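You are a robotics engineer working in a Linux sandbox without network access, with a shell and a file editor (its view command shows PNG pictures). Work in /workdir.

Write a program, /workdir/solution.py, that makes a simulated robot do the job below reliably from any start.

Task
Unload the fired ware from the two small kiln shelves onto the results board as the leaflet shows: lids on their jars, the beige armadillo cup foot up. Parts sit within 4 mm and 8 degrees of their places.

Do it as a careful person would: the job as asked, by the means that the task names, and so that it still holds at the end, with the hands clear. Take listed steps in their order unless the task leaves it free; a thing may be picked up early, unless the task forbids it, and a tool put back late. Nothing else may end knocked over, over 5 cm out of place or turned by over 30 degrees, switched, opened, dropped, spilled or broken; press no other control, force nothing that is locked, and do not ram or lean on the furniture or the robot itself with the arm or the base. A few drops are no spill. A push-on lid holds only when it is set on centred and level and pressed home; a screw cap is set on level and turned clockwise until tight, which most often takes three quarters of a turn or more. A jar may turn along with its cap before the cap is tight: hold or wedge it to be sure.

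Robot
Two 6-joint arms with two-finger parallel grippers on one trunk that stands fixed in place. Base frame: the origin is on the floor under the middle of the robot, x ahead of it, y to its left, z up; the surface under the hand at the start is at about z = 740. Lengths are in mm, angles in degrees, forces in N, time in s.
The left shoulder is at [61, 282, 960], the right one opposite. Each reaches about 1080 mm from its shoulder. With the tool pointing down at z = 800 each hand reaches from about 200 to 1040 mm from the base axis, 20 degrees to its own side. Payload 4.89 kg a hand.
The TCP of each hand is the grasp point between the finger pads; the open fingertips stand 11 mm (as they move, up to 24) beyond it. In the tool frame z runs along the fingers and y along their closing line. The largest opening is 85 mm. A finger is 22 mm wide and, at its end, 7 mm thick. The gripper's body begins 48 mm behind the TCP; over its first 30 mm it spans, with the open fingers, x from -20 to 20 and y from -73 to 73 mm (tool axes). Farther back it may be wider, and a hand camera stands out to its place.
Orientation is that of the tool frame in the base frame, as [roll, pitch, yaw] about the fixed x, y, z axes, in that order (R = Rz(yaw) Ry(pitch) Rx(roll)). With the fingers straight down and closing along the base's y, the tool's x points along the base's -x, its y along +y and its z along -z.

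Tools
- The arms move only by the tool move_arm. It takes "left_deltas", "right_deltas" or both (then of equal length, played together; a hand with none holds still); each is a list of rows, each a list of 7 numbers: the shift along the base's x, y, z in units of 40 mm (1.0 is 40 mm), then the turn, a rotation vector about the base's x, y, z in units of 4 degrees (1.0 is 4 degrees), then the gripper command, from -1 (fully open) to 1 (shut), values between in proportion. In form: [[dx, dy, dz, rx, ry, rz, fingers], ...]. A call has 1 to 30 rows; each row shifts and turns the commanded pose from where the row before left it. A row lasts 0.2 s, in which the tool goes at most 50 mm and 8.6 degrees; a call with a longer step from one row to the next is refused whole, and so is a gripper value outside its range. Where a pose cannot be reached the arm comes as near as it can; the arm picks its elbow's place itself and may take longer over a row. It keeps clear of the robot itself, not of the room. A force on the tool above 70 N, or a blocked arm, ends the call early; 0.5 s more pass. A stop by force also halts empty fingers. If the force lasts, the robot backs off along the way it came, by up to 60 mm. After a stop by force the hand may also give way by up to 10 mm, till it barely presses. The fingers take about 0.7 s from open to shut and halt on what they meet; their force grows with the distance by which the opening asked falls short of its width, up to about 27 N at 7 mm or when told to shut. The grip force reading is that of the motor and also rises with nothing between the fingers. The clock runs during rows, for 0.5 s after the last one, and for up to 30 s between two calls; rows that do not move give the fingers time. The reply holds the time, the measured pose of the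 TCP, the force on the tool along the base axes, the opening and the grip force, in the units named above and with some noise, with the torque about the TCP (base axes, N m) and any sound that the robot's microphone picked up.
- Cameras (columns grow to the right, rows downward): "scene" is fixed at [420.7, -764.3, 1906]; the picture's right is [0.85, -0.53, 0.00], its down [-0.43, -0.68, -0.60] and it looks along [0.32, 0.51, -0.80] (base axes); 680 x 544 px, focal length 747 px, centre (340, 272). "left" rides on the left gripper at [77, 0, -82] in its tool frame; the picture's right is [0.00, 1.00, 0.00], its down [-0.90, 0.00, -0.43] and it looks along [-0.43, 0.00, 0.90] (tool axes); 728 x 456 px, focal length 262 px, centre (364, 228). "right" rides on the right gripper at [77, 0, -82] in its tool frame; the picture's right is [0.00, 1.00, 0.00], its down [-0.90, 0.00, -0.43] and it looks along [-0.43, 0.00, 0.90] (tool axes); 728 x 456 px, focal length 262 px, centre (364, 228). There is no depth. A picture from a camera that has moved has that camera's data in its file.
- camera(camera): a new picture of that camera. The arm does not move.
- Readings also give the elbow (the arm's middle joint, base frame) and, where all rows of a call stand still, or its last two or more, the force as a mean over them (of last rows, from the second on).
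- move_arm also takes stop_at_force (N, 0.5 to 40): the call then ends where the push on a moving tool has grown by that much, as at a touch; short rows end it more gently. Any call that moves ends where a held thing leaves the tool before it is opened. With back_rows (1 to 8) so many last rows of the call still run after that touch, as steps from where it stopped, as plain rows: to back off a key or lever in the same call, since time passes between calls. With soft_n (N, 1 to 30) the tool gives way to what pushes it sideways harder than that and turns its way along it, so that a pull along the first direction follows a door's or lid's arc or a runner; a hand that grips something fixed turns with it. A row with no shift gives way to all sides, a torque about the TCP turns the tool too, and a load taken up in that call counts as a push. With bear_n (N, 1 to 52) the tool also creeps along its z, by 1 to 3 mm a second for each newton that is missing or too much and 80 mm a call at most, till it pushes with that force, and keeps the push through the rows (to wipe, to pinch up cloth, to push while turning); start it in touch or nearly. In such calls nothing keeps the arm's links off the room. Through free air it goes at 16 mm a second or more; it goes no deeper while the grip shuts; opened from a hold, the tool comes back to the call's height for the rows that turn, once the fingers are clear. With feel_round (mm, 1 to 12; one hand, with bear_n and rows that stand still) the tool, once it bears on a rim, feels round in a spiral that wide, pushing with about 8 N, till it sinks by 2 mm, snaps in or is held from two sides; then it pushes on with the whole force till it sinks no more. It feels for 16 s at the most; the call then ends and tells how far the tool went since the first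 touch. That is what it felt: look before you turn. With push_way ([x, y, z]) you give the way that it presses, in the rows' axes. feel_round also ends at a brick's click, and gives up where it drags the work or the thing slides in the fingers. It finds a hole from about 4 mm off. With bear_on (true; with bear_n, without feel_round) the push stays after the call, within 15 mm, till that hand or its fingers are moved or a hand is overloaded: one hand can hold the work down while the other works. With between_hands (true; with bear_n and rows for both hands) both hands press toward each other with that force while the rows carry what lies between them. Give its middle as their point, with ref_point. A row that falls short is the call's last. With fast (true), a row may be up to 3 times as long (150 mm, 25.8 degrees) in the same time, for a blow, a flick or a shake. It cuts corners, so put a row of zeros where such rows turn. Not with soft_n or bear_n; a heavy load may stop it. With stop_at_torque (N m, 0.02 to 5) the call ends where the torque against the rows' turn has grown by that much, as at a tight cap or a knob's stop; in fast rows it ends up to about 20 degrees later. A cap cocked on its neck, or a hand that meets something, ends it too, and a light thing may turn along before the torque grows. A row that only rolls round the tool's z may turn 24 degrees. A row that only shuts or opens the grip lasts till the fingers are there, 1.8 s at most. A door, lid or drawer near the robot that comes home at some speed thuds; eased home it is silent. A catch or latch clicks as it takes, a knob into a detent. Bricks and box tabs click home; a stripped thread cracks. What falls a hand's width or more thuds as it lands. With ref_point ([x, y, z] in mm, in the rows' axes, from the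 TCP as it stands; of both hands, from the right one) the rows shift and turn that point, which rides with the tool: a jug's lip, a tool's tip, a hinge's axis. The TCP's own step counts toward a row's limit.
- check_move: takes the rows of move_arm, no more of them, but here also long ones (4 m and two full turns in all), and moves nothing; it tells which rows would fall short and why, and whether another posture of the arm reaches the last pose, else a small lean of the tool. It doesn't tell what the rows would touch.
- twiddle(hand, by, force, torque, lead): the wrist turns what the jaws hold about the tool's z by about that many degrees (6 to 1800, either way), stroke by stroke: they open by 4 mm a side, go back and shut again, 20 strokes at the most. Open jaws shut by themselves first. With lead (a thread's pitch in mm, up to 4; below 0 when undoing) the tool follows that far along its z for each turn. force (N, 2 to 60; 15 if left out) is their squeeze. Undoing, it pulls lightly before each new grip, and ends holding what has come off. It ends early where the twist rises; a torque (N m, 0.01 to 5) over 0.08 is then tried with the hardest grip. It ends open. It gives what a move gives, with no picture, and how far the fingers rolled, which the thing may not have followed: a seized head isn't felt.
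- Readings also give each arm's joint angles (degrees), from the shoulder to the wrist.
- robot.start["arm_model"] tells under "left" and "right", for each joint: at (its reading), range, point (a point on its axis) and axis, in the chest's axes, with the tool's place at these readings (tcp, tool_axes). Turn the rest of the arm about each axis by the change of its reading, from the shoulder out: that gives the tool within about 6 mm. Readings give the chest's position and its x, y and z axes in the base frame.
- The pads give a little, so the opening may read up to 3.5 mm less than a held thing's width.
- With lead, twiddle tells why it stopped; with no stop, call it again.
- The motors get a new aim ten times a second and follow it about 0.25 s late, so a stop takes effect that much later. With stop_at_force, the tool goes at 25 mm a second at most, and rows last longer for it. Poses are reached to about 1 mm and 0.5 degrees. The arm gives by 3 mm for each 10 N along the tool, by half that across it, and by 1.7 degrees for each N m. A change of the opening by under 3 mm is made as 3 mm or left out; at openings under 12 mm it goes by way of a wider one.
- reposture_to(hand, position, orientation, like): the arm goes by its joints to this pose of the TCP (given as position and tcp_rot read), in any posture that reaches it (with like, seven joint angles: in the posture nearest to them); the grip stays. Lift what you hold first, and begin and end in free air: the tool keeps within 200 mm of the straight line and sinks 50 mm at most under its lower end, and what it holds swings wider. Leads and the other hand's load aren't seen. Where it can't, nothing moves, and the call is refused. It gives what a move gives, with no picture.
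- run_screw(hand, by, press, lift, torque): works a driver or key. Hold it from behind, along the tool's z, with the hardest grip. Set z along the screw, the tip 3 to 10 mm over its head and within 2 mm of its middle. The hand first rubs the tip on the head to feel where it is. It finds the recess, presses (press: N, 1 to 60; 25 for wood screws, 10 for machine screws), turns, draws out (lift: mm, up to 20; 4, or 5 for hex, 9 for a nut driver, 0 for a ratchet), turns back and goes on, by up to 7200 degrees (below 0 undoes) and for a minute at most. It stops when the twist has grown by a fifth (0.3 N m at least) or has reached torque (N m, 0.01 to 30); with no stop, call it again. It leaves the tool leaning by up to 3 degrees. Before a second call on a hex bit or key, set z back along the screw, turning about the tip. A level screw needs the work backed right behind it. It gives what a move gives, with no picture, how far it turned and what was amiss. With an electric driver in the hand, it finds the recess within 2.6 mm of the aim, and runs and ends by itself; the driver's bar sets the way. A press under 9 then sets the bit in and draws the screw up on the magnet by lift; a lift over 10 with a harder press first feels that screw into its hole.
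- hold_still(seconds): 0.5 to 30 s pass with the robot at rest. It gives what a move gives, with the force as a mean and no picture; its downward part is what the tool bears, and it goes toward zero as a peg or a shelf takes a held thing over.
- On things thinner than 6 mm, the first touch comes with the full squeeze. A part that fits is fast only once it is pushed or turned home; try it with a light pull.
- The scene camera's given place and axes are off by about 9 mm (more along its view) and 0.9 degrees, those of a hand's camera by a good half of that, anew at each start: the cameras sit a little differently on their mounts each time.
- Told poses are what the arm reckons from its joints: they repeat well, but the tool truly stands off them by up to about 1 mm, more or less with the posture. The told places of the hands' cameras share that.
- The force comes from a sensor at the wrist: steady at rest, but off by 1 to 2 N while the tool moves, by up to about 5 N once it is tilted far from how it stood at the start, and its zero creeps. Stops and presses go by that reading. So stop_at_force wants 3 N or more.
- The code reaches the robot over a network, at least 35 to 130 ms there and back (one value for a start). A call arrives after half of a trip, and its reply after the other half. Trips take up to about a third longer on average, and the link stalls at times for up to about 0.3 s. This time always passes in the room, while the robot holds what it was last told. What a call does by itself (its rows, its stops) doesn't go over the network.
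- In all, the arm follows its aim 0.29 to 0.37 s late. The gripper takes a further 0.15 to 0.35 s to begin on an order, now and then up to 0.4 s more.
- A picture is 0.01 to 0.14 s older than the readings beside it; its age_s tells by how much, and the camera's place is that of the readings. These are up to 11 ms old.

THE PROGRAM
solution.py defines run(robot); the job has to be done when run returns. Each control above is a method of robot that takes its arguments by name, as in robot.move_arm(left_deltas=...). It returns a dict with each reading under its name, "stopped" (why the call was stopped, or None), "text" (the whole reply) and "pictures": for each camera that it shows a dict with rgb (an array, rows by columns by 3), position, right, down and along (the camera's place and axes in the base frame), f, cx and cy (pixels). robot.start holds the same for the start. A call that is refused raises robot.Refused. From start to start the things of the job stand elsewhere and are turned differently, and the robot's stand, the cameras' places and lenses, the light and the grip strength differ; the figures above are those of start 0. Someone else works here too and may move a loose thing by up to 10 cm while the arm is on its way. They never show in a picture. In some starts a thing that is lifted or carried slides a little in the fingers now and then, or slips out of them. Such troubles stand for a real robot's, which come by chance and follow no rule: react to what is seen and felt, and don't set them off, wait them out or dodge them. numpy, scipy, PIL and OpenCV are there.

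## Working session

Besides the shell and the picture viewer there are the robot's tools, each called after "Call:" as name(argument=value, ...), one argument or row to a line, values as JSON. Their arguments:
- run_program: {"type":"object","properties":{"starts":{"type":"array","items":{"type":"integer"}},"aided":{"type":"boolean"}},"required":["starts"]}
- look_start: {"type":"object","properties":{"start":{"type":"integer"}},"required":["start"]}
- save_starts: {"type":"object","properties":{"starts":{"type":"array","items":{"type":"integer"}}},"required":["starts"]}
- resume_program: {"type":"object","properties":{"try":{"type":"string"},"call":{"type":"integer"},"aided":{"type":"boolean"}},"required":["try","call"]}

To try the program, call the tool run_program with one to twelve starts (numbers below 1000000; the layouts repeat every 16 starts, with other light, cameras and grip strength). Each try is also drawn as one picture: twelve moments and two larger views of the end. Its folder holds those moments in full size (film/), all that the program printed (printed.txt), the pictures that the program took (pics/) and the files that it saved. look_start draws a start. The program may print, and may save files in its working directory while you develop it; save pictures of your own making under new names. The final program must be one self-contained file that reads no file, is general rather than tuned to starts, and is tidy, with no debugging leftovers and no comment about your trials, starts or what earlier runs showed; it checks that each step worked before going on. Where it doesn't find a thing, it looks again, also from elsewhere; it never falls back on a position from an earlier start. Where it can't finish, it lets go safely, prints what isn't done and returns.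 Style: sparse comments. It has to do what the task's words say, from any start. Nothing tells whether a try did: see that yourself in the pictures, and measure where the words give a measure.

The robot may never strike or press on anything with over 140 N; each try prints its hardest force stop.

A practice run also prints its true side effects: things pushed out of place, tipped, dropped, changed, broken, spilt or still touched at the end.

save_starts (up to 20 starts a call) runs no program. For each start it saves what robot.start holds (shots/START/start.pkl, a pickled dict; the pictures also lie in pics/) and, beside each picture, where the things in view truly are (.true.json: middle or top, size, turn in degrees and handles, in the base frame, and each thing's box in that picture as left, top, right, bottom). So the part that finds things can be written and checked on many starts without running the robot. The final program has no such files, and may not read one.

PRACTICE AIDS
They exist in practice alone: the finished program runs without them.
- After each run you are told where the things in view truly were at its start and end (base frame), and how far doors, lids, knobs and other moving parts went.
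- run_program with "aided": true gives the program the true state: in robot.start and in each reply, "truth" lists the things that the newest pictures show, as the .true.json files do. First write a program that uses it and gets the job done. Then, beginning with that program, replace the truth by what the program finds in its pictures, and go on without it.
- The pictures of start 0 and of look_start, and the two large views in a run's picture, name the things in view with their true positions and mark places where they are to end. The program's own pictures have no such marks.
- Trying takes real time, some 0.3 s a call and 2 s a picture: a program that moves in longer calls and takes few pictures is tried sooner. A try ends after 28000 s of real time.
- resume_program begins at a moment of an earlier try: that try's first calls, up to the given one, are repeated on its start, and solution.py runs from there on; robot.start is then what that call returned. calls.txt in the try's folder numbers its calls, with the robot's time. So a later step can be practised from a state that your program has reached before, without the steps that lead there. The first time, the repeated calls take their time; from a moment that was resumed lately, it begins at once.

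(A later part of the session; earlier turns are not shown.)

```bash
cd /workdir; cat src/10_base.py src/05_note.py src/20_shapes.py src/30_view.py
```

```text
"""Unloads two kiln shelves onto the results board in the order of the leaflet.

Lengths are in mm and angles in degrees. A pose is a pair (position, axes) in the base frame.
"""
from collections import namedtuple
from functools import lru_cache, partial
from itertools import chain

import cv2
import numpy as np
from scipy.spatial import ConvexHull, cKDTree
from scipy.spatial.transform import Rotation

UP = np.array([0.0, 0.0, 1.0])
SIDE = {"left": 1, "right": -1}
OTHER = {"left": "right", "right": "left"}


class Trouble(Exception):
    """A step did not work out."""


class Slip(Trouble):
    """A held part has left the fingers."""


FAULTS = (Trouble, ValueError, IndexError, cv2.error)


def turn(vector):
    return Rotation.from_rotvec(np.radians(vector)).as_matrix()


def turn_of(axes):
    return np.degrees(Rotation.from_matrix(axes).as_rotvec())


def yawed(angle):
    c, s = np.cos(np.radians(angle)), np.sin(np.radians(angle))
    return np.array([[c, -s, 0], [s, c, 0], [0, 0, 1]])


def yaw_of(axes):
    return np.degrees(np.arctan2(axes[1, 0], axes[0, 0]))


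def wrap(angle):
    return (angle + 180) % 360 - 180


def norm(vectors):
    return np.linalg.norm(vectors, axis=-1)


def angle_between(a, b):
    return np.degrees(np.arctan2(norm(np.cross(a, b)), a @ b))


def swing(a, b):
    """The shortest turn that takes direction a to direction b."""
    axis = np.cross(a, b)
    return axis / (norm(axis) + 1e-12) * angle_between(a, b)


def compose(a, b):
    return a[0] + (a[1] @ b[0][..., None])[..., 0], a[1] @ b[1]


def inverse(pose):
    return -pose[1].T @ pose[0], pose[1].T


def shifted(pose, by):
    return pose[0] + by, pose[1]


def apply(pose, points):
    return points @ np.swapaxes(pose[1], -1, -2) + (pose[0] if pose[0].ndim == 1 else pose[0][:, None])


def stacked(poses):
    return tuple(np.array(column) for column in zip(*poses))


def one_of(poses, index):
    return poses[0][index], poses[1][index]


def attitude(heading, lean):
    """Tool axes that point down and lean toward the heading, with the camera on the upper side."""
    return yawed(heading) @ turn([0, -lean, 0]) @ np.diag([1.0, -1.0, -1.0])


def grid(*axes):
    return np.stack(np.meshgrid(*axes, indexing="ij"), -1).reshape(-1, len(axes))


NOTES = []


def note(*a):
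    NOTES.append(" ".join(str(np.round(x, 1) if isinstance(x, np.ndarray) else x) for x in a))


# The pads meet a shape at this height and width, go up to `depth` past it and stay between `low` and `high`.
Grip = namedtuple("Grip", "height width depth low high cost", defaults=[0])


class Shape:
    """An outline of (radius, height) pairs swept round an axis, or round a small rectangle."""

    def __init__(self, outline, creases, glaze, grips, core=(0, 0), extras=()):
        self.outline = np.array(outline, float)
        self.creases, self.glaze, self.grips = creases, glaze, grips
        self.core = np.array(core, float)
        self.extras = np.array(extras, float).reshape(-1, 3)
        self.radius, self.height = self.outline.max(0)
        self.extent = self.radius + norm(self.core)
        self.middle = UP * self.height / 2
        step = np.roll(self.outline, -1, 0) - self.outline
        self.normals = np.c_[step[:, 1], -step[:, 0]] / (norm(step)[:, None] + 1e-9)
        angles = np.radians(np.arange(0, 360, 7.5) + 3.75)
        outward = np.c_[np.cos(angles), np.sin(angles)]
        centres = np.sign(outward) * self.core
        if self.core.any():
            stations = []
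            for k in range(0, 48, 3):
                if k % 12 == 0:
                    count = int(norm(centres[k] - centres[k - 1]) / 2.5)
                    side = np.round(outward[k])
                    stations += [(c, side) for c in np.linspace(centres[k - 1], centres[k], count)]
                stations.append((centres[k + 1], outward[k + 1]))
            centres, outward = np.array(stations).transpose(1, 0, 2)
        self.centres, self.outward = centres, outward
        self.skin = self.sweep(self.outline)
        radii = self.outline[:, :1]
        self.spaced = (radii > 0) & (np.arange(len(centres)) % np.where(radii + norm(self.core) < 12, 2, 1) == 0)
        dense = [np.linspace(a, a + b, int(norm(b) / 2) + 2)[:-1] for a, b in zip(self.outline, step)]
        self.cloud = np.vstack([self.sweep(np.vstack(dense)).reshape(-1, 3), self.extras])
        self.hull = np.vstack([self.skin[:, ::2].reshape(-1, 3), self.extras])
        both = [np.round((self.outline * [s, 1] + [40, 5]) * 4).astype(np.int32) for s in (1, -1)]
        solid = np.zeros((400, 320), np.uint8)
        for half in both:
            cv2.fillPoly(solid, [half], 1)
        self.solid = cv2.erode(solid, np.ones((3, 3), np.uint8))[:, 160:] > 0

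    def sweep(self, outline):
        flat = self.centres[None] + outline[:, 0, None, None] * self.outward[None]
        return np.dstack([flat, np.broadcast_to(outline[:, 1, None], flat.shape[:2])])

    def rests(self):
        """The axes and heights with which it may lie on a flat top, other than upright."""
        section = np.vstack([self.outline, self.outline * [-1, 1]])
        hull, ways = ConvexHull(section), []
        for ends, (r, z, offset) in zip(section[hull.simplices], hull.equations):
            along = (ends - self.middle[1:]) @ [-z, r]
            if r > -0.01 and z > -0.99 and np.ptp(along) > 8 and along.min() < 3 and along.max() > -3:
                ways.append((turn([0, np.degrees(np.arctan2(r, -z)), 0]), -offset))
        return ways

    def fallen(self):
        return [(UP * height - yawed(a) @ axes @ self.middle * [1, 1, 0], yawed(a) @ axes)
                for axes, height in self.rests() for a in range(0, 360 if abs(axes[2, 2]) < 0.99 else 1, 15)]

    def attitudes(self):
        """Axes spread over the ways in which it may be turned."""
        return [yawed(137.5 * k) @ turn([0, np.degrees(np.arccos(1 - (k + 0.5) / 200)), 0]) for k in range(400)]

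    def radial(self, points):
        return norm(np.maximum(abs(points[..., :2]) - self.core, 0))

    def in_sight(self, points, eye):
        ray = (eye - points) / norm(eye - points)[:, None]
        probe = points[:, None] + ray[:, None] * np.arange(2, 2 * self.extent + self.height, 1.5)[:, None]
        r = np.minimum(self.radial(probe) * 4 + 0.5, 159).astype(int)
        z = np.clip((probe[..., 2] + 5) * 4 + 0.5, 0, 399).astype(int)
        return ~self.solid[z, r].any(1)

    def edges(self, eye):
        """Points and tangents of the outline and the creases that show from the eye."""
        ahead = ((eye[:2] - self.centres) * self.outward).sum(1)
        r, z = self.outline.T[:, :, None]
        facing = self.normals[:, :1] * (ahead - r) + self.normals[:, 1:] * (eye[2] - z)
        front = facing > 0
        before = np.roll(front, 1, 0)
        shown = front != before
        shown[self.creases] = (front | before)[self.creases]
        shown &= self.spaced
        points = [self.skin[shown]]
        along = np.c_[-self.outward[:, 1], self.outward[:, 0], np.zeros(len(ahead))]
        tangents = [along[np.nonzero(shown)[1]]]
        for j, k in zip(*np.nonzero(front[:-1] != np.roll(front, -1, 1)[:-1])):
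            after = (k + 1) % len(ahead)
            share = facing[j, k] / (facing[j, k] - facing[j, after])
            low, high = self.skin[j:j + 2, k] * (1 - share) + self.skin[j:j + 2, after] * share
            count = round(norm(high - low) / 3)
            if count and self.normals[j, 0] > 0:
                points.append(low + (high - low) * (np.arange(count)[:, None] + 0.5) / count)
                tangents.append(np.tile((high - low) / norm(high - low), (count, 1)))
        points, tangents = np.vstack(points), np.vstack(tangents)
        seen = self.in_sight(points, eye)
        return points[seen], tangents[seen]

    def glazed(self, eye):
        """Points of the coloured surface that show from the eye."""
        rows = np.array(self.glaze)
        points = self.sweep((self.outline[rows] + self.outline[rows + 1]) / 2)[:, ::2]
        lean = self.normals[rows]
        normals = np.dstack([lean[:, 0, None, None] * self.outward[None, ::2],
                             np.broadcast_to(lean[:, 1, None], points.shape[:2])])
        points = points[((eye - points) * normals).sum(2) > 0.15 * norm(eye - points)]
        return points[self.in_sight(points, eye)]


class Pack(Shape):
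    """A block with bent cones on it, each given by points of its middle line and its half width there."""

    def __init__(self, cones, *arguments, **options):
        links = [(np.array(a, float), np.array(b, float)) for cone in cones for a, b in zip(cone, cone[1:])]
        rows = np.array([[*(a + (b - a) * share), *(b - a)[:3] / norm((b - a)[:3])]
                         for a, b in links for share in (1 / 6, 1 / 2, 5 / 6)])
        self.spine, self.girths, self.ways = rows[:, :3], rows[:, 3], rows[:, 4:]
        girth = [self.spine + self.girths[:, None] * way for way in np.vstack([np.eye(3), -np.eye(3)])]
        super().__init__(*arguments, extras=np.vstack(girth), **options)

    def rests(self):
        ways = [turn([roll, 0, 0]) for roll in (25, -25, 90, -90, 120, -120)] + [turn([0, 90, 0]), turn([0, -90, 0])]
        return [(axes, -(self.hull @ axes[2]).min()) for axes in ways]

    def attitudes(self):
        pitches = np.degrees(np.arcsin(np.linspace(-1, 1, 2400)))
        return [yawed(137.5 * k) @ turn([0, pitch, 0]) @ turn([149.12 * k, 0, 0]) for k, pitch in enumerate(pitches)]

    def edges(self, eye):
        across = np.cross(self.ways, eye - self.spine)
        clear = norm(across) > 0.5 * norm(eye - self.spine)
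        across *= (self.girths / norm(across))[:, None]
        points = np.vstack([(self.spine + across)[clear], (self.spine - across)[clear]])
        seen, block = self.in_sight(points, eye), super().edges(eye)
        return np.vstack([block[0], points[seen]]), np.vstack([block[1], np.tile(self.ways[clear], (2, 1))[seen]])


JAR = Shape([(0, 0), (21.8, 0), (24.4, 5.1), (26, 12), (27.5, 25), (27, 38), (27, 48.2), (27.1, 54), (24.9, 55.1),
             (22.8, 55), (22.3, 53), (23, 25), (20, 6), (0, 6)], [7, 9], [3, 4, 10, 11, 12],
            [Grip(38, 54.2, 10, 11, 52)])
LID = Shape([(15.3, 0), (20.6, 0), (20.2, 7.6), (27.4, 7.4), (27.8, 12.3), (26.5, 14.4), (19.7, 18.3), (11.4, 20.3),
             (6.7, 21.3), (7.7, 23.9), (10.7, 27.7), (9.8, 30.1), (7.5, 31.5), (0, 31.5), (0, 9), (16.5, 9)],
            [0, 1], [3, 4, 5, 6, 7, 12, 14], [Grip(27.7, 21, 6, 21, 0), Grip(10, 55.4, 6, 2, 31, 6)])
VASE = Shape([(0, 0), (15.4, 0), (20.3, 7), (22.6, 20), (23.1, 30), (21.2, 45), (17, 60), (14.3, 70), (16.7, 80),
              (15.2, 81.3), (12.2, 81.3), (10.7, 70), (18, 30), (14, 6), (0, 6)], [8], [2, 3, 4, 5, 6, 7, 9],
             [Grip(70, 32.7, 7.5, 11, 0), Grip(29, 46.2, 9, 2, 81, 7)])
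CUP = Shape([(0, 2), (9, 2), (9.7, 0), (12, 0), (14.7, 4.1), (24.3, 10.2), (25.3, 15), (26.4, 25.1), (25.5, 34.9),
             (22.6, 42.5), (22, 44.3), (18.7, 43.8), (17, 41.1), (22, 25), (18, 11), (0, 9)],
            [2, 5, 11], [5, 6, 7, 8, 9, 10], [Grip(25, 57.6, 10, 11, 33.5)],
            extras=[yawed(a) @ [29, 0, z] for a in range(0, 360, 6) for z in (18, 25, 32)])
RING = Shape([(8.4, 2.1), (10.3, 0), (15.1, 0), (17.7, 2.3), (17.9, 12.8), (15.5, 15), (10.2, 15), (8.3, 13.2)],
             [1, 6], [1, 2, 3, 4, 5], [Grip(8.5, 35.6, 6, 3, 12)])
CONES = [[(-26, 4, 19, 4), (-25.3, 4, 28, 3.2), (-23.5, 4, 37, 2.7), (-21.2, 4, 46, 2.2), (-18, 4, 55, 1.8)],
         [(-6.5, 0, 19, 4), (-5.3, 0, 28.5, 3.2), (-2.7, 0, 36.5, 2.5), (2.5, 0, 41, 2), (8, 0, 41, 1.8), (13, 0, 38, 1.7)],
         [(13.7, -4, 19, 4), (16, -4, 27.5, 3), (21.5, -4, 31.3, 2.2), (27, -4, 30.3, 1.8), (32, -4, 24, 1.6)]]
PACK = Pack(CONES, [(0, 0), (1, 0), (3, 1), (4, 3), (4, 16), (3, 18), (1, 19), (0, 19)], [], [3, 4, 5],
            [Grip(15, 25, 6, 10.5, 0), Grip(14, 65, 8, 9.5, 40, 8),
             Grip(13, 25, 3, -10, 40, 9), Grip(13, 65, 3, -10, 40, 9)], core=(28.5, 8.5))


class Plate:
    """Something flat, known by the circles and rectangles on its face."""

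    middle = np.zeros(3)

    def __init__(self, circles, rectangles, slope=0):
        points, tangents = [], []
        for u, v, z, radius in circles:
            angles = np.linspace(0, 2 * np.pi, int(8 + 1.2 * radius), endpoint=False)
            outward = np.c_[np.cos(angles), np.sin(angles), 0 * angles]
            points.append([u, v, z] + radius * outward)
            tangents.append(np.cross(UP, outward))
        for u, v, half_u, half_v in rectangles:
            corners = [u, v, 0] + np.array([(-1, -1, 0), (1, -1, 0), (1, 1, 0), (-1, 1, 0)]) * [half_u, half_v, 0]
            for a, b in zip(corners, np.roll(corners, -1, 0)):
                points.append(np.linspace(a, b, int(6 + norm(b - a) / 9))[1:-1])
                tangents.append(np.tile((b - a) / norm(b - a), (len(points[-1]), 1)))
        self.points, self.tangents = (np.vstack(rows) @ turn([-slope, 0, 0]) for rows in (points, tangents))
        self.half = np.array(rectangles[0][2:], float)

    def edges(self, eye):
        return self.points, self.tangents


TABLE_TOP, BOARD_TOP, SHELF_TOP, RECESS_DEPTH = 740.0, 762.0, 765.0, 8.0
RECESSES = [(-160, 72, 21.9), (-80, 72, 27.1), (0, 72, 27.1), (80, 72, 27.1), (160, 72, 21.9),
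            (-120, -6, 22.95), (-40, -6, 22.95), (40, -6, 22.95), (120, -6, 29.3)]
PEGS = [(u, -78) for u in (-165, -107, -49, 9)]
PEG_HEIGHT, PEG_RADIUS = 24.0, 7.0
SLOT = (125, -78, 34.6, 14.6)
BOARD = Plate([(u, v, 0, r) for u, v, r in RECESSES] + [(u, v, PEG_HEIGHT, 4.45) for u, v in PEGS],
              [(0, 0, 200, 113), SLOT])
SHELF = Plate([], [(0, 0, 102, 152)])
LEAFLET = Plate([], [(0, 148.5, 210, 148.5)], 60)
LEAFLET_CLOUD = grid(np.arange(-212, 213, 2.0), np.arange(-4, 300, 3.0), [0]) @ turn([-60, 0, 0])

# In the leaflet's order: name, shape, tint (see View.tint) and place on the board (across, along, height).
WARE = [
    ("blue jar", JAR, (-0.11, -0.38, -1.5), (-80, 72, -RECESS_DEPTH)),
    ("black jar", JAR, (0.06, 0.12, -1.95), (0, 72, -RECESS_DEPTH)),
    ("amber jar", JAR, (0.23, 0.72, -1.5), (80, 72, -RECESS_DEPTH)),
    ("blue lid", LID, (-0.17, -0.46, -0.9), "blue jar"),
    ("black lid", LID, (0.06, 0.12, -1.25), "black jar"),
    ("amber lid", LID, (0.19, 0.71, -0.7), "amber jar"),
    ("white vase", VASE, (0.07, 0.17, -0.25), (-160, 72, -RECESS_DEPTH)),
    ("teal vase", VASE, (-0.27, -0.17, -0.6), (160, 72, -RECESS_DEPTH)),
    ("green cup", CUP, (-0.16, 0.13, -0.7), (-120, -6, -RECESS_DEPTH)),
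    ("rust cup", CUP, (0.28, 0.44, -1.0), (-40, -6, -RECESS_DEPTH)),
    ("red cup", CUP, (0.31, 0.28, -0.8), (40, -6, -RECESS_DEPTH)),
    ("beige cup", CUP, (0.06, 0.24, -0.35), (120, -6, CUP.height - RECESS_DEPTH)),
    ("cream ring", RING, (0.04, 0.13, 0.0), (*PEGS[0], 0)),
    ("yellow ring", RING, (0.13, 0.57, -0.35), (*PEGS[1], 0)),
    ("orange ring", RING, (0.37, 0.64, -0.75), (*PEGS[2], 0)),
    ("dark ring", RING, (0.27, 0.37, -1.35), (*PEGS[3], 0)),
    ("cone pack", PACK, (0.18, 0.36, -0.65), (*SLOT[:2], -RECESS_DEPTH)),
]
FOOT_UP = ["beige cup"]
LID_SEAT, SKIRT_RADIUS = 47.5, 20.6


CAMERA_LEAN = 25.44
CAMERA = (np.array([77.0, 0.0, -82.0]), turn([0, -CAMERA_LEAN, 0]) @ yawed(90))
SIGHT = CAMERA[1] @ turn([16, 0, 0]) @ UP
TINT_AXES = np.array([[1, -1, 0], [1, 1, -2], [1, 1, 1]]) / [[2 ** 0.5], [6 ** 0.5], [3]]
BOARD_COLOUR = np.array([0.74, 0.57, 0.39])


def tip_length(width):
    return np.sqrt(57.5 ** 2 - (width / 2 - 5.5) ** 2) - 33


def gripper_blocks(width):
    """Convex blocks of the gripper in the tool frame, each with four corners at either end."""
    y, z = width / 2, tip_length(width)
    knuckle = np.interp(width, [0, 85], [50, 69])
    spans = [((11, y, y + 7.5, z), (11, y, y + 14, z - 9)),
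             ((11, y, y + 14, z - 9), (11, y, y + 16, z - 37)),
             ((13, y, y + 16, z - 37), (19, y, y + 32, z - 46)),
             ((19, y, y + 32, z - 46), (19, 6, knuckle, -78))]
    blocks = []
    for side in (1, -1):
        for ends in spans:
            blocks.append([[(sx * x, side * b, h) for sx in (-1, 1) for b in (inner, outer)]
                           for x, inner, outer, h in ends])
    blocks.append([[(sx * x, sy * b, h) for sx in (-1, 1) for sy in (-1, 1)]
                   for x, b, h in ((30, 18, -62), (37, 30, -80))])
    return np.array(blocks, float)


@lru_cache(None)
def gripper_cloud(width):
    """Points on the gripper, its camera and the wrist behind it, in the tool frame."""
    camera = [[(x, y, z) for x in (40, 108) for y in (-32, 32)] for z in (-62, -120)]
    clouds = [[(42 * np.cos(a), 42 * np.sin(a), z) for a in np.arange(20) * np.pi / 10 for z in range(-200, -79, 12)]]
    for block in [*gripper_blocks(width), np.array(camera, float)]:
        corners = block.reshape(2, 2, 2, 3)
        spacing = 4 if block[..., 2].max() > -5 else 8
        sizes = [norm(np.diff(corners, axis=k)).max() for k in range(3)]
        shares = grid(*[np.linspace(0, 1, int(size / spacing) + 2) for size in sizes])
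        weights = [np.c_[1 - share, share] for share in shares[(shares % 1 == 0).any(1)].T]
        clouds.append(np.einsum("ni,nj,nk,ijkd->nd", *weights, corners))
    return np.vstack(clouds)


class View:
    """A picture from a hand's camera, placed by the hand's pose and the camera's mount."""

    def __init__(self, picture, tool, mount, width, white=np.full(3, 200.0)):
        self.tool, self.width, self.white = tool, width, white
        self.focal = picture["f"]
        self.centre = np.array([picture["cx"], picture["cy"]]) - 0.5
        self.rgb = cv2.GaussianBlur(picture["rgb"].astype(np.float32), (0, 0), 0.7)
        self.tone = 16 * np.sqrt(self.rgb + 4)
        dx, dy = (cv2.Sobel(self.tone, cv2.CV_32F, a, 1 - a, scale=0.125) for a in (1, 0))
        xx, yy, xy = ((a * b).sum(2) for a, b in ((dx, dx), (dy, dy), (dx, dy)))
        tensor = cv2.GaussianBlur(np.dstack([xx - yy, 2 * xy, xx + yy]), (0, 0), 0.6)
        self.grains = {0.0: tensor[..., :2] / (tensor[..., 2:] + 30)}
        self.mount_at(mount)

    def mount_at(self, mount):
        self.eye, self.axes = compose(self.tool, mount)
        self.free = np.ones(self.rgb.shape[:2], np.uint8)
        for block in gripper_blocks(self.width):
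            self.cover(self.free, apply(self.tool, block.reshape(-1, 3)), 5)

    def project(self, points):
        local = (points - self.eye) @ self.axes
        return local[..., :2] / np.maximum(local[..., 2:], 1) * self.focal + self.centre

    def cover(self, mask, points, margin):
        hull = cv2.convexHull(np.clip(self.project(points), -3000, 3000).round().astype(np.int32))
        cv2.fillConvexPoly(mask, hull, 0)
        cv2.polylines(mask, [hull], True, 0, 2 * margin)

    @staticmethod
    def sample(image, pixels, how=cv2.INTER_LINEAR):
        flat = pixels.reshape(-1, 2).astype(np.float32)
        rows = np.pad(flat, ((0, 512 - len(flat) % 512), (0, 0))).reshape(-1, 512, 2)
        values = cv2.remap(image, rows, None, how).reshape(rows.size // 2, -1)[:len(flat)]
        return values.reshape(pixels.shape[:-1] + image.shape[2:])

    def open_at(self, pixels, mask):
        inside = (abs(pixels - self.centre) < self.centre - 4).all(-1)
        return inside & (self.sample(mask, pixels, cv2.INTER_NEAREST) > 0)

    def colours(self, points, mask):
        pixels = self.project(points)
        return self.sample(self.rgb, pixels)[self.open_at(pixels, mask)]

    def tints(self, points, mask):
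        """Red against green, yellow against blue, and brightness, as logarithms of the share of white."""
        return np.log(self.colours(points, mask) / self.white + 0.04) @ TINT_AXES.T

    def trace(self, points, tangents):
        """Pixels of edge points, and the edges' normals there."""
        pixels = self.project(points)
        along = self.project(points + 0.1 * tangents) - pixels
        along /= norm(along)[..., None] + 1e-9
        return pixels, along[..., ::-1] * [1, -1]

    def agreement(self, pixels, normals, blur):
        """From -1 to 1: how far the picture has an edge of that direction at each pixel."""
        x, y = normals[..., 0], normals[..., 1]
        if blur not in self.grains:
            self.grains[blur] = cv2.GaussianBlur(self.grains[0.0], (0, 0), blur)
        grain = self.sample(self.grains[blur], pixels)
        return grain[..., 0] * (x * x - y * y) + grain[..., 1] * 2 * x * y

    def snap(self, points, tangents, reach, mask):
        """For edge points: whether they show, their misses in pixels, and the misses' slopes by position."""
        pixels, normals = self.trace(points, tangents)
        steps = np.arange(-reach - 0.5, reach + 0.6, 0.25)
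        line = pixels[:, None] + normals[:, None] * steps[:, None]
        along = (normals[:, ::-1] * [-1, 1])[:, None]
        tone = sum(self.sample(self.tone, line + k * along) for k in (-1, 0, 1)) / 3
        rise = norm(tone[:, 4:] - tone[:, :-4])
        peak = np.zeros(rise.shape, bool)
        peak[:, 1:-1] = (rise[:, 1:-1] >= rise[:, :-2]) & (rise[:, 1:-1] > rise[:, 2:]) & (rise[:, 1:-1] > 3.5)
        best = (peak * np.sqrt(rise) * np.exp(-(steps[2:-2] / reach) ** 2)).argmax(1)
        good = peak.any(1) & self.open_at(pixels, mask)
        local = (points - self.eye) @ self.axes
        slope = np.c_[normals, -(normals * local[:, :2]).sum(1) / local[:, 2]] * self.focal / local[:, 2:]
        return good, steps[2:-2][best], slope @ self.axes.T


def edges_at(shape, pose, view):
    points, tangents = shape.edges(apply(inverse(pose), view.eye))
    return apply(pose, points), tangents @ pose[1].T


def misses_at(shape, pose, view, mask, reach):
    points, tangents = edges_at(shape, pose, view)
    good, misses, slopes = view.snap(points, tangents, reach, mask)
    return points[good], misses[good], slopes[good]


def motion_slopes(points, slopes, about):
    return np.c_[slopes, np.radians(np.cross(points - about, slopes))]


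def moved(pose, step, about):
    axes = turn(step[3:])
    return about + axes @ (pose[0] - about) + step[:3], axes @ pose[1]


def robust_step(rows, misses, scale, spread, drift):
    """A least-squares step that discounts stray edges and keeps the total drift within its spread."""
    step = np.zeros(len(spread))
    for _ in range(4):
        weights = 1 / (1 + ((misses - rows @ step) / scale) ** 2) / scale ** 2 / 4
        step = np.linalg.solve((rows.T * weights) @ rows + np.diag(spread ** -2.0),
                               (rows.T * weights) @ misses - drift / spread ** 2)
    return step


def fit(shape, pose, sights, spread, reaches=(3, 2, 1.5, 1.5), frame=np.eye(3)):
    """Refines a pose against (view, mask) pairs; spread is its freedom along and about the frame's axes."""
    drift, spread = np.zeros(6), np.array(spread, float)
    into = np.kron(np.eye(2), frame)
    for reach in reaches:
        about = apply(pose, shape.middle)
        found = [misses_at(shape, pose, view, mask, reach) for view, mask in sights]
        points, misses, slopes = (np.concatenate(column) for column in zip(*found))
        step = robust_step(motion_slopes(points, slopes, about) @ into, misses, reach / 3, spread, drift)
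        drift += step
        pose = moved(pose, into @ step, about)
    return pose
```

```bash
cd /workdir; cat src/35_find.py src/40_arm.py src/60_plan.py
```

```text
def scan(shape, pose, sights, offsets=np.zeros((1, 3)), blur=0.0):
    """How well the edges in (view, mask) pairs agree with the shape, at the pose shifted by each offset."""
    agreed, shown, total = 0, 0, 1
    for view, mask in sights:
        points, tangents = edges_at(shape, pose, view)
        every = 1 + len(points) * (len(offsets) > 1) // 110
        points, tangents = points[::every], tangents[::every]
        pixels = view.project(points + offsets[:, None])
        free = view.open_at(pixels, mask)
        agreed += (view.agreement(pixels, view.trace(points, tangents)[1], blur) * free).sum(1)
        shown += free.sum(1)
        total += len(points)
    return agreed / np.maximum(shown, 0.4 * total)


def share_shown(shape, pose, view, mask):
    return view.open_at(view.project(edges_at(shape, pose, view)[0]), mask).mean()


def fit_freely(shape, pose, sights):
    """The best pose near this one, at any height and tilt."""
    offsets = grid(*[np.arange(-9, 10, 3)] * 3)
    for size in (20, 10):
        options = [moved(pose, np.r_[0, 0, 0, size * axis], apply(pose, shape.middle))
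                   for axis in np.vstack([np.zeros(3), np.eye(3), -np.eye(3)])]
        scores = np.array([scan(shape, option, sights, offsets, 1.5) for option in options])
        option, offset = np.unravel_index(scores.argmax(), scores.shape)
        pose = fit(shape, shifted(options[option], offsets[offset]), sights, [4, 4, 4, 8, 8, 8], (5, 3, 2, 2))
    return pose


def fit_anyhow(shape, lead, sights):
    """The poses round a lead, turned in any way, that the pictures show best."""
    poses = [fit_freely(shape, lead, sights)]
    for attitudes, step, blur in ((shape.attitudes()[::3], 4, 3.0), (shape.attitudes(), 2, 2.0)):
        middle, offsets, starts = apply(poses[0], shape.middle), step * grid(*[np.arange(-4, 5)] * 3), []
        offsets = offsets[norm(offsets) < 5 * step]
        for axes in attitudes:
            pose = middle - axes @ shape.middle, axes
            scores = scan(shape, pose, sights, offsets, blur)
            starts.append((scores.max(), shifted(pose, offsets[scores.argmax()])))
        poses += [fit(shape, pose, sights, [4, 4, 4, 10, 10, 10], (6, 4, 3, 2, 2))
                  for _, pose in sorted(starts, key=lambda start: -start[0])[:16]]
        poses.sort(key=lambda pose: -scan(shape, pose, sights)[0])
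    return poses[:12]


def find_plate(plate, sights, centre, span, yaws):
    """The best level pose of a plate within the span round a centre, and its score."""
    offsets = grid(*[np.arange(-span, span + 1, 6)] * 2, [0])
    scores = np.array([scan(plate, (centre, yawed(yaw)), sights, offsets, 2.5) for yaw in yaws])
    found = []
    for k in np.argsort(-scores.max(1))[:4]:
        pose = centre + offsets[scores[k].argmax()], yawed(yaws[k])
        pose = fit(plate, pose, sights, [10, 10, 4, 1e-3, 1e-3, 4], (6, 4, 3, 2, 1.5))
        found.append((scan(plate, pose, sights)[0], pose))
    return max(found, key=lambda pair: pair[0])


def calibrate(board, views):
    """Fits the board's pose and the cameras' mounts together to views of the board, listed by hand."""
    spread = np.array([20, 20, 0.03, 0.01, 0.01, 5] + [4, 4, 6, 0.5, 0.5, 0.5] * len(views))
    board = np.r_[board[0][:2], BOARD_TOP], board[1]
    drift, mounts = np.zeros(len(spread)), dict.fromkeys(views, CAMERA)
    for reach in (14, 10, 7, 5, 3, 2, 1.5, 1.5):
        rows, misses = [], []
        for k, hand in enumerate(views):
            for view in views[hand]:
                points, miss, slopes = misses_at(BOARD, board, view, view.free, reach)
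                row = np.zeros((len(miss), len(spread)))
                row[:, :6] = motion_slopes(points, slopes, board[0])
                row[:, 6 * k + 6:6 * k + 12] = -motion_slopes(points, slopes, view.eye) @ np.kron(np.eye(2), view.axes)
                rows.append(row)
                misses.append(miss)
        step = robust_step(np.vstack(rows), np.concatenate(misses), reach / 3, spread, drift)
        drift += step
        board = moved(board, step[:6], board[0])
        for hand, change in zip(views, step[6:].reshape(-1, 6)):
            mounts[hand] = compose(mounts[hand], (change[:3], turn(change[3:])))
            for view in views[hand]:
                view.mount_at(mounts[hand])
    return board, mounts


class Likeness:
    """The edges of a held part as the hand's camera saw them when it was taken."""

    def __init__(self, shape, pose, view, height):
        self.middle = UP * height
        self.play, self.slack = (5, 8) if shape is LID else (1, min(32, shape.height))
        points, tangents = self.settled(view, *edges_at(shape, pose, view))
        if shape is not LID and len(points):
            skin = apply(pose, shape.cloud[shape.in_sight(shape.cloud, apply(inverse(pose), view.eye))])
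            skin = skin[cKDTree(view.project(points)).query(view.project(skin))[0] > 5]
            grain = view.sample(view.grains[0.0], view.project(skin))
            angle = np.arctan2(grain[:, 1], grain[:, 0]) / 2
            marks, ways = self.settled(view, skin, np.c_[-np.sin(angle), np.cos(angle), 0 * angle] @ view.axes.T)
            some = np.linspace(0, len(marks) - 1, min(len(marks), len(points))).astype(int)
            points, tangents = np.vstack([points, marks[some]]), np.vstack([tangents, ways[some]])
        self.points, self.tangents = apply(inverse(pose), points), tangents @ pose[1]

    @staticmethod
    def settled(view, points, tangents):
        """Those points that lie near a clear edge, moved onto it."""
        good, misses, slopes = view.snap(points, tangents, 3, view.free)
        points = points + slopes * (misses / norm(slopes) ** 2)[:, None]
        good &= view.agreement(*view.trace(points, tangents), 0.0) > 0.6
        return points[good], tangents[good]

    def edges(self, eye):
        return self.points, self.tangents

    def follow(self, pose, view):
        """The part's pose after it may have slid or swung between the pads, and how well the view shows it."""
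        sights, axes, pivot = [(view, view.free)], view.tool[1], apply(pose, self.middle)
        offsets = grid(np.arange(-18, 19, 1.5), [0], np.arange(-12, 31, 1.5)) @ axes.T
        offsets = offsets[norm(offsets) <= self.slack]
        starts = []
        for angle in range(-24, 25, 3):
            swung = moved(pose, np.r_[0, 0, 0, axes[:, 1] * angle], pivot)
            scores = scan(self, swung, sights, offsets, 1.5) - 0.003 * norm(offsets) - 0.01 * abs(angle) / self.play
            starts.append((scores.max(), shifted(swung, offsets[scores.argmax()])))
        starts = [pose] + [start for _, start in sorted(starts, key=lambda start: -start[0])[:3]]
        spread = [self.slack / 8, 0.3, self.slack / 8, self.play, self.play, 0.5]
        poses = [pose] + [fit(self, start, sights, spread, (5, 4, 3, 2, 1.5), axes) for start in starts]
        scores = np.array([scan(self, option, sights)[0] for option in poses])
        doubts = [0.02 * angle_between(option[1][:, 2], pose[1][:, 2]) / self.play
                  + 0.004 * norm(apply(option, self.middle) - pivot) + 0.02 * (option is not pose) for option in poses]
        best = (scores - doubts).argmax()
        return poses[best], scores[best]


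STILL = [0.0] * 6


def posture(hand, tool):
    """For tool poses: the arm's stretch, the wrist's roll and bend, and the middles of the wrist's housings."""
    position, axes = tool
    base = np.array([60, 420 * SIDE[hand], 960])
    wrist = position - 242 * axes[..., 2]
    out = wrist - base
    heading = np.arctan2(out[..., 1], out[..., 0]) + SIDE[hand] * np.arcsin(133.3 / np.maximum(norm(out[..., :2]), 134))
    across = np.stack([-np.sin(heading), np.cos(heading), 0 * heading], -1)
    link = np.cross(axes[..., 2], across)
    bend = norm(link)
    link /= bend[..., None] + 1e-9
    knuckle = wrist - 100 * link
    forearm = knuckle + SIDE[hand] * 133.3 * across
    roll = np.degrees(np.arctan2(-(axes[..., 1] * link).sum(-1), -(axes[..., 0] * link).sum(-1)))
    return norm(forearm - base), roll, bend, np.stack([wrist, knuckle, forearm], -2)


def between(hand, start, end, shares):
    """Poses on the straight way between two, rolling the way round that keeps the wrist inside its range."""
    lean = swing(start[1][:, 2], end[1][:, 2])
    twist = yaw_of((turn(lean) @ start[1]).T @ end[1])

    def along(part):
        axes = turn(np.outer(part, lean)) @ start[1] @ turn(np.outer(part, UP * twist))
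        return start[0] + np.outer(part, end[0] - start[0]), axes

    rolls = posture(hand, along(np.linspace(0, 1, 24)))[1]
    twist += 360 * round((np.unwrap(rolls, period=360)[-1] - rolls[-1]) / 360)
    return along(shares), np.hypot(norm(lean), twist)


def viewpoint(point, axes, distance):
    """The tool pose with these axes from which the camera has the point clear above the fingers."""
    return point - axes @ (CAMERA[0] + distance * SIGHT), axes


class Arm:
    """One arm with its gripper and camera. Both arms share the newest readings."""

    def __init__(self, robot, hand, readings):
        self.robot, self.hand, self.readings = robot, hand, readings
        self.side = SIDE[hand]
        self.mount, self.white = CAMERA, np.full(3, 200.0)
        self.aim, self.opening = self.tool, 85.0
        self.rest = np.array([620.0, 400 * self.side, 1020]), attitude(25 * self.side, 20)

    def read(self, name):
        return np.array(self.readings[f"{self.hand}_{name}"], float)

    @property
    def tool(self):
        return self.read("position"), Rotation.from_euler("xyz", self.read("tcp_rot"), degrees=True).as_matrix()

    @property
    def width(self):
        return float(self.read("gripper_width"))

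    def look(self):
        picture = self.robot.camera(camera=self.hand)["pictures"][self.hand]
        return View(picture, self.tool, self.mount, self.width, self.white)

    def play(self, rows, **options):
        """Plays rows of shifts and turns; tells why they were stopped, if they were."""
        fingers = float(np.clip(1 - self.opening / 42.5, -1, 1))
        for k in range(0, len(rows), 30):
            deltas = [[float(value) for value in row] + [fingers] for row in rows[k:k + 30]]
            try:
                self.readings.update(self.robot.move_arm(**{self.hand + "_deltas": deltas}, **options))
            except self.robot.Refused as refusal:
                raise Trouble(f"a move was refused ({refusal})") from None
            for row in np.array(deltas):
                self.aim = self.aim[0] + 40 * row[:3], turn(4 * row[3:6]) @ self.aim[1]
            miss = np.r_[self.tool[0] - self.aim[0], turn_of(self.tool[1] @ self.aim[1].T)]
            self.aim = moved(self.aim, miss * (1 if self.readings["stopped"] or norm(miss) > 2 else 0.3), self.aim[0])
            if "left the tool" in (self.readings["stopped"] or ""):
                raise Slip("it has slipped")
            if self.readings["stopped"]:
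                return self.readings["stopped"]
        return None

    def rows_through(self, poses, step):
        rows = []
        for start, end in zip((self.aim, *poses), poses):
            angle = between(self.hand, start, end, [1.0])[1]
            count = int(np.ceil(max(norm(end[0] - start[0]) / step, angle / 8.2, 1e-3)))
            if norm(end[0] - start[0]) + angle < 1:
                shares = np.array([0, 1.0])
            else:
                shares = np.r_[0, np.arange(count) + 0.5, count] / count
            positions, axes = between(self.hand, start, end, shares)[0]
            turns = turn_of(axes[1:] @ axes[:-1].transpose(0, 2, 1))
            rows += np.c_[np.diff(positions, axis=0) / 40, turns / 4].tolist() + [STILL]
        return rows

    def go(self, *poses, step=45):
        stopped = self.play(self.rows_through(poses, step))
        position, axes = self.tool
        if stopped or norm(position - poses[-1][0]) > 4 or norm(turn_of(axes @ poses[-1][1].T)) > 3:
            raise Trouble(f"the {self.hand} hand did not arrive ({stopped or 'it fell short'})")

    def feel(self, *poses, force):
        """Goes slowly through the poses; tells whether it met something on the way."""
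        return bool(self.play(self.rows_through(poses, 5)[:-1], stop_at_force=force))

    def rise(self, height, step=20):
        self.go(shifted(self.aim, UP * height), step=step)

    def set_fingers(self, opening):
        self.opening = opening
        self.play([STILL] * 3)


PLAY = 13.0
BALL = np.array([90 * turn([0, tilt, 0])[:, 2] @ yawed(a) for tilt in (110, 135, 160) for a in range(0, 360, 30)])

# Tool poses in a part's frame that differ only by a turn about the part's axis.
Grasps = namedtuple("Grasps", "lean grip poses cost")


@lru_cache(None)
def grasps_of(shape):
    result = []
    for grip in shape.grips:
        headings = range(0, 360, 6) if shape is not PACK else (0, 180) if grip.width < 45 else (90, 270)
        spins = np.zeros((len(headings), 3)), np.array([yawed(heading) for heading in headings])
        for lean in range(-175, 181, 5):
            sin, cos = np.sin(np.radians(lean)), np.cos(np.radians(lean))
            room = grip.height - grip.low if cos > 0 else grip.high - grip.height
            depth, aside = grip.depth, 0.0
            if abs(cos) > 0.5 and room < 20:
                aside = min(5, 14 * abs(sin))
                depth = min(depth, (room - (11 - aside) * abs(sin)) / abs(cos))
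            if depth > 1.5:
                axes = attitude(0, lean)
                position = UP * grip.height + axes @ [aside * np.sign(sin * cos), 0, depth - tip_length(grip.width)]
                result.append(Grasps(lean, grip, compose(spins, (position, axes)), grip.cost + 0.7 * max(0, 4.5 - depth)))
    return result


def slant(grasps):
    return min(abs(grasps.lean), 180 - abs(grasps.lean))


def body_of(hand, tools, cloud):
    housings = posture(hand, tools)[3]
    return np.hstack([apply(tools, cloud), (housings[:, :, None] + BALL).reshape(len(housings), -1, 3)])


def rate(hand, tools, opening, relief, most_lean=70):
    """The cost of tool poses that are reached from above; infinite for those out of reach or in the way of things."""
    stretch, roll, bend, _ = posture(hand, tools)
    stretch = np.maximum(stretch, posture(hand, shifted(tools, UP * np.maximum(930 - tools[0][:, 2:], 20)))[0])
    lean = np.degrees(np.arccos(np.clip(-tools[1][:, 2, 2], -1, 1))) * np.where(tools[1][:, 2, 0] < -0.01, -1, 1)
    cost = (np.maximum(stretch - 775, 0) / 15 + abs(roll + 140 * SIDE[hand]) / 150 + np.maximum(abs(roll) - 155, 0) / 15
            + abs(lean - 15) / 15 + np.clip(-lean / 10, 0, 2) + 3 * np.maximum(0.7 - bend, 0))
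    usable = (stretch < 808) & (abs(roll) < 168) & (bend > 0.45) & (abs(lean) <= most_lean)
    cost[~usable] = np.inf
    if usable.any():
        kept = (relief.lifts(body_of(hand, one_of(tools, usable), gripper_cloud(round(opening)))) <= 0).sum(0)
        cost[usable] += np.array([np.inf, 7, 3, 1.2, 0.4, 0])[kept]
    return cost


# A place to set a part down, with both hands' costs of each grasp there and the cost of going on from it.
Station = namedtuple("Station", "pose bench costs later")
Transfer = namedtuple("Transfer", "cost hand grasp grip")


def costs_at(shape, pose, relief, play=PLAY):
    """For a part at this pose, each hand's cost of each grasp."""
    return {hand: [rate(hand, compose(pose, grasps.poses), grasps.grip.width + play, relief)
                   for grasps in grasps_of(shape)] for hand in SIDE}


def best_transfer(shape, start, stations):
    """The cheapest grasp, by its costs at the start, that also serves at one of the stations."""
    best = Transfer(np.inf, None, None, None)
    for hand in SIDE:
        for station in stations:
            for grasps, first, last in zip(grasps_of(shape), start[hand], station.costs[hand]):
                costs = first + (last if shape is PACK else last.min()) + grasps.cost + station.later
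                if costs.min() < best.cost:
                    best = Transfer(costs.min(), hand, one_of(grasps.poses, costs.argmin()), grasps.grip)
    return best


def best_landing(part, target, relief):
    """The cheapest tool pose that has the held part at the target, and its cost."""
    spins = [0] if part.shape is PACK else range(0, 360, 3)
    poses = np.tile(target[0], (len(spins), 1)), np.array([target[1] @ yawed(spin) for spin in spins])
    tools = compose(poses, inverse(part.grip))
    costs = rate(part.arm.hand, tools, part.arm.width + PLAY, relief, 74)
    return one_of(tools, costs.argmin()), costs.min()


Meeting = namedtuple("Meeting", "cost giver grasp grip")


def best_meeting(hand, shape, grip, width, onward, centre, relief):
    """Where the hand that has this grip holds a part out, and how the other takes it from the far end.

    onward has the other hand's cost of going on from each set of grasps.
    """
    giver = cKDTree(apply(inverse(grip), np.vstack([gripper_cloud(round(width + more)) for more in (0, PLAY)])))
    options = []
    for grasps, later in zip(grasps_of(shape), onward):
        if np.isfinite(later) and 20 <= slant(grasps) <= 35:
            clouds = apply(grasps.poses, gripper_cloud(round(grasps.grip.width + PLAY))[::2])
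            clear = giver.query(clouds, distance_upper_bound=12)[0].min(1) > 11
            options.append((grasps, later + grasps.cost + np.where(clear, 0, np.inf)))
    count = len(options[0][1]) if options else 0
    spins = np.zeros((count, 3)), np.array([yawed(360 * k / count) for k in range(count)])
    best = Meeting(np.inf, None, None, None)
    for height, heading, rise in grid([60, 80, 100, 130, 160], [60, 75, 90, 105, 120], [-15, 0, 15]):
        if height / 12 > best.cost or not options:
            break
        toward = -np.sign(grip[1][2, 2]) * SIDE[hand]
        axes = yawed(heading * toward) @ turn([0, 90 + rise, 0])
        pose = centre + UP * height - axes @ shape.middle, axes
        tools = compose(compose(pose, spins), inverse(grip))
        giving = rate(hand, tools, width + PLAY, relief, 85) + height / 12
        for grasps, later in options:
            taking = rate(OTHER[hand], compose(pose, grasps.poses), grasps.grip.width + PLAY, relief, 85)
            costs = giving[:, None] + later + taking[np.add.outer(range(count), range(count)) % count]
            spin, way = np.unravel_index(costs.argmin(), costs.shape)
            if costs[spin, way] < best.cost:
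                best = Meeting(costs[spin, way], one_of(tools, spin), one_of(grasps.poses, way), grasps.grip)
    return best
```

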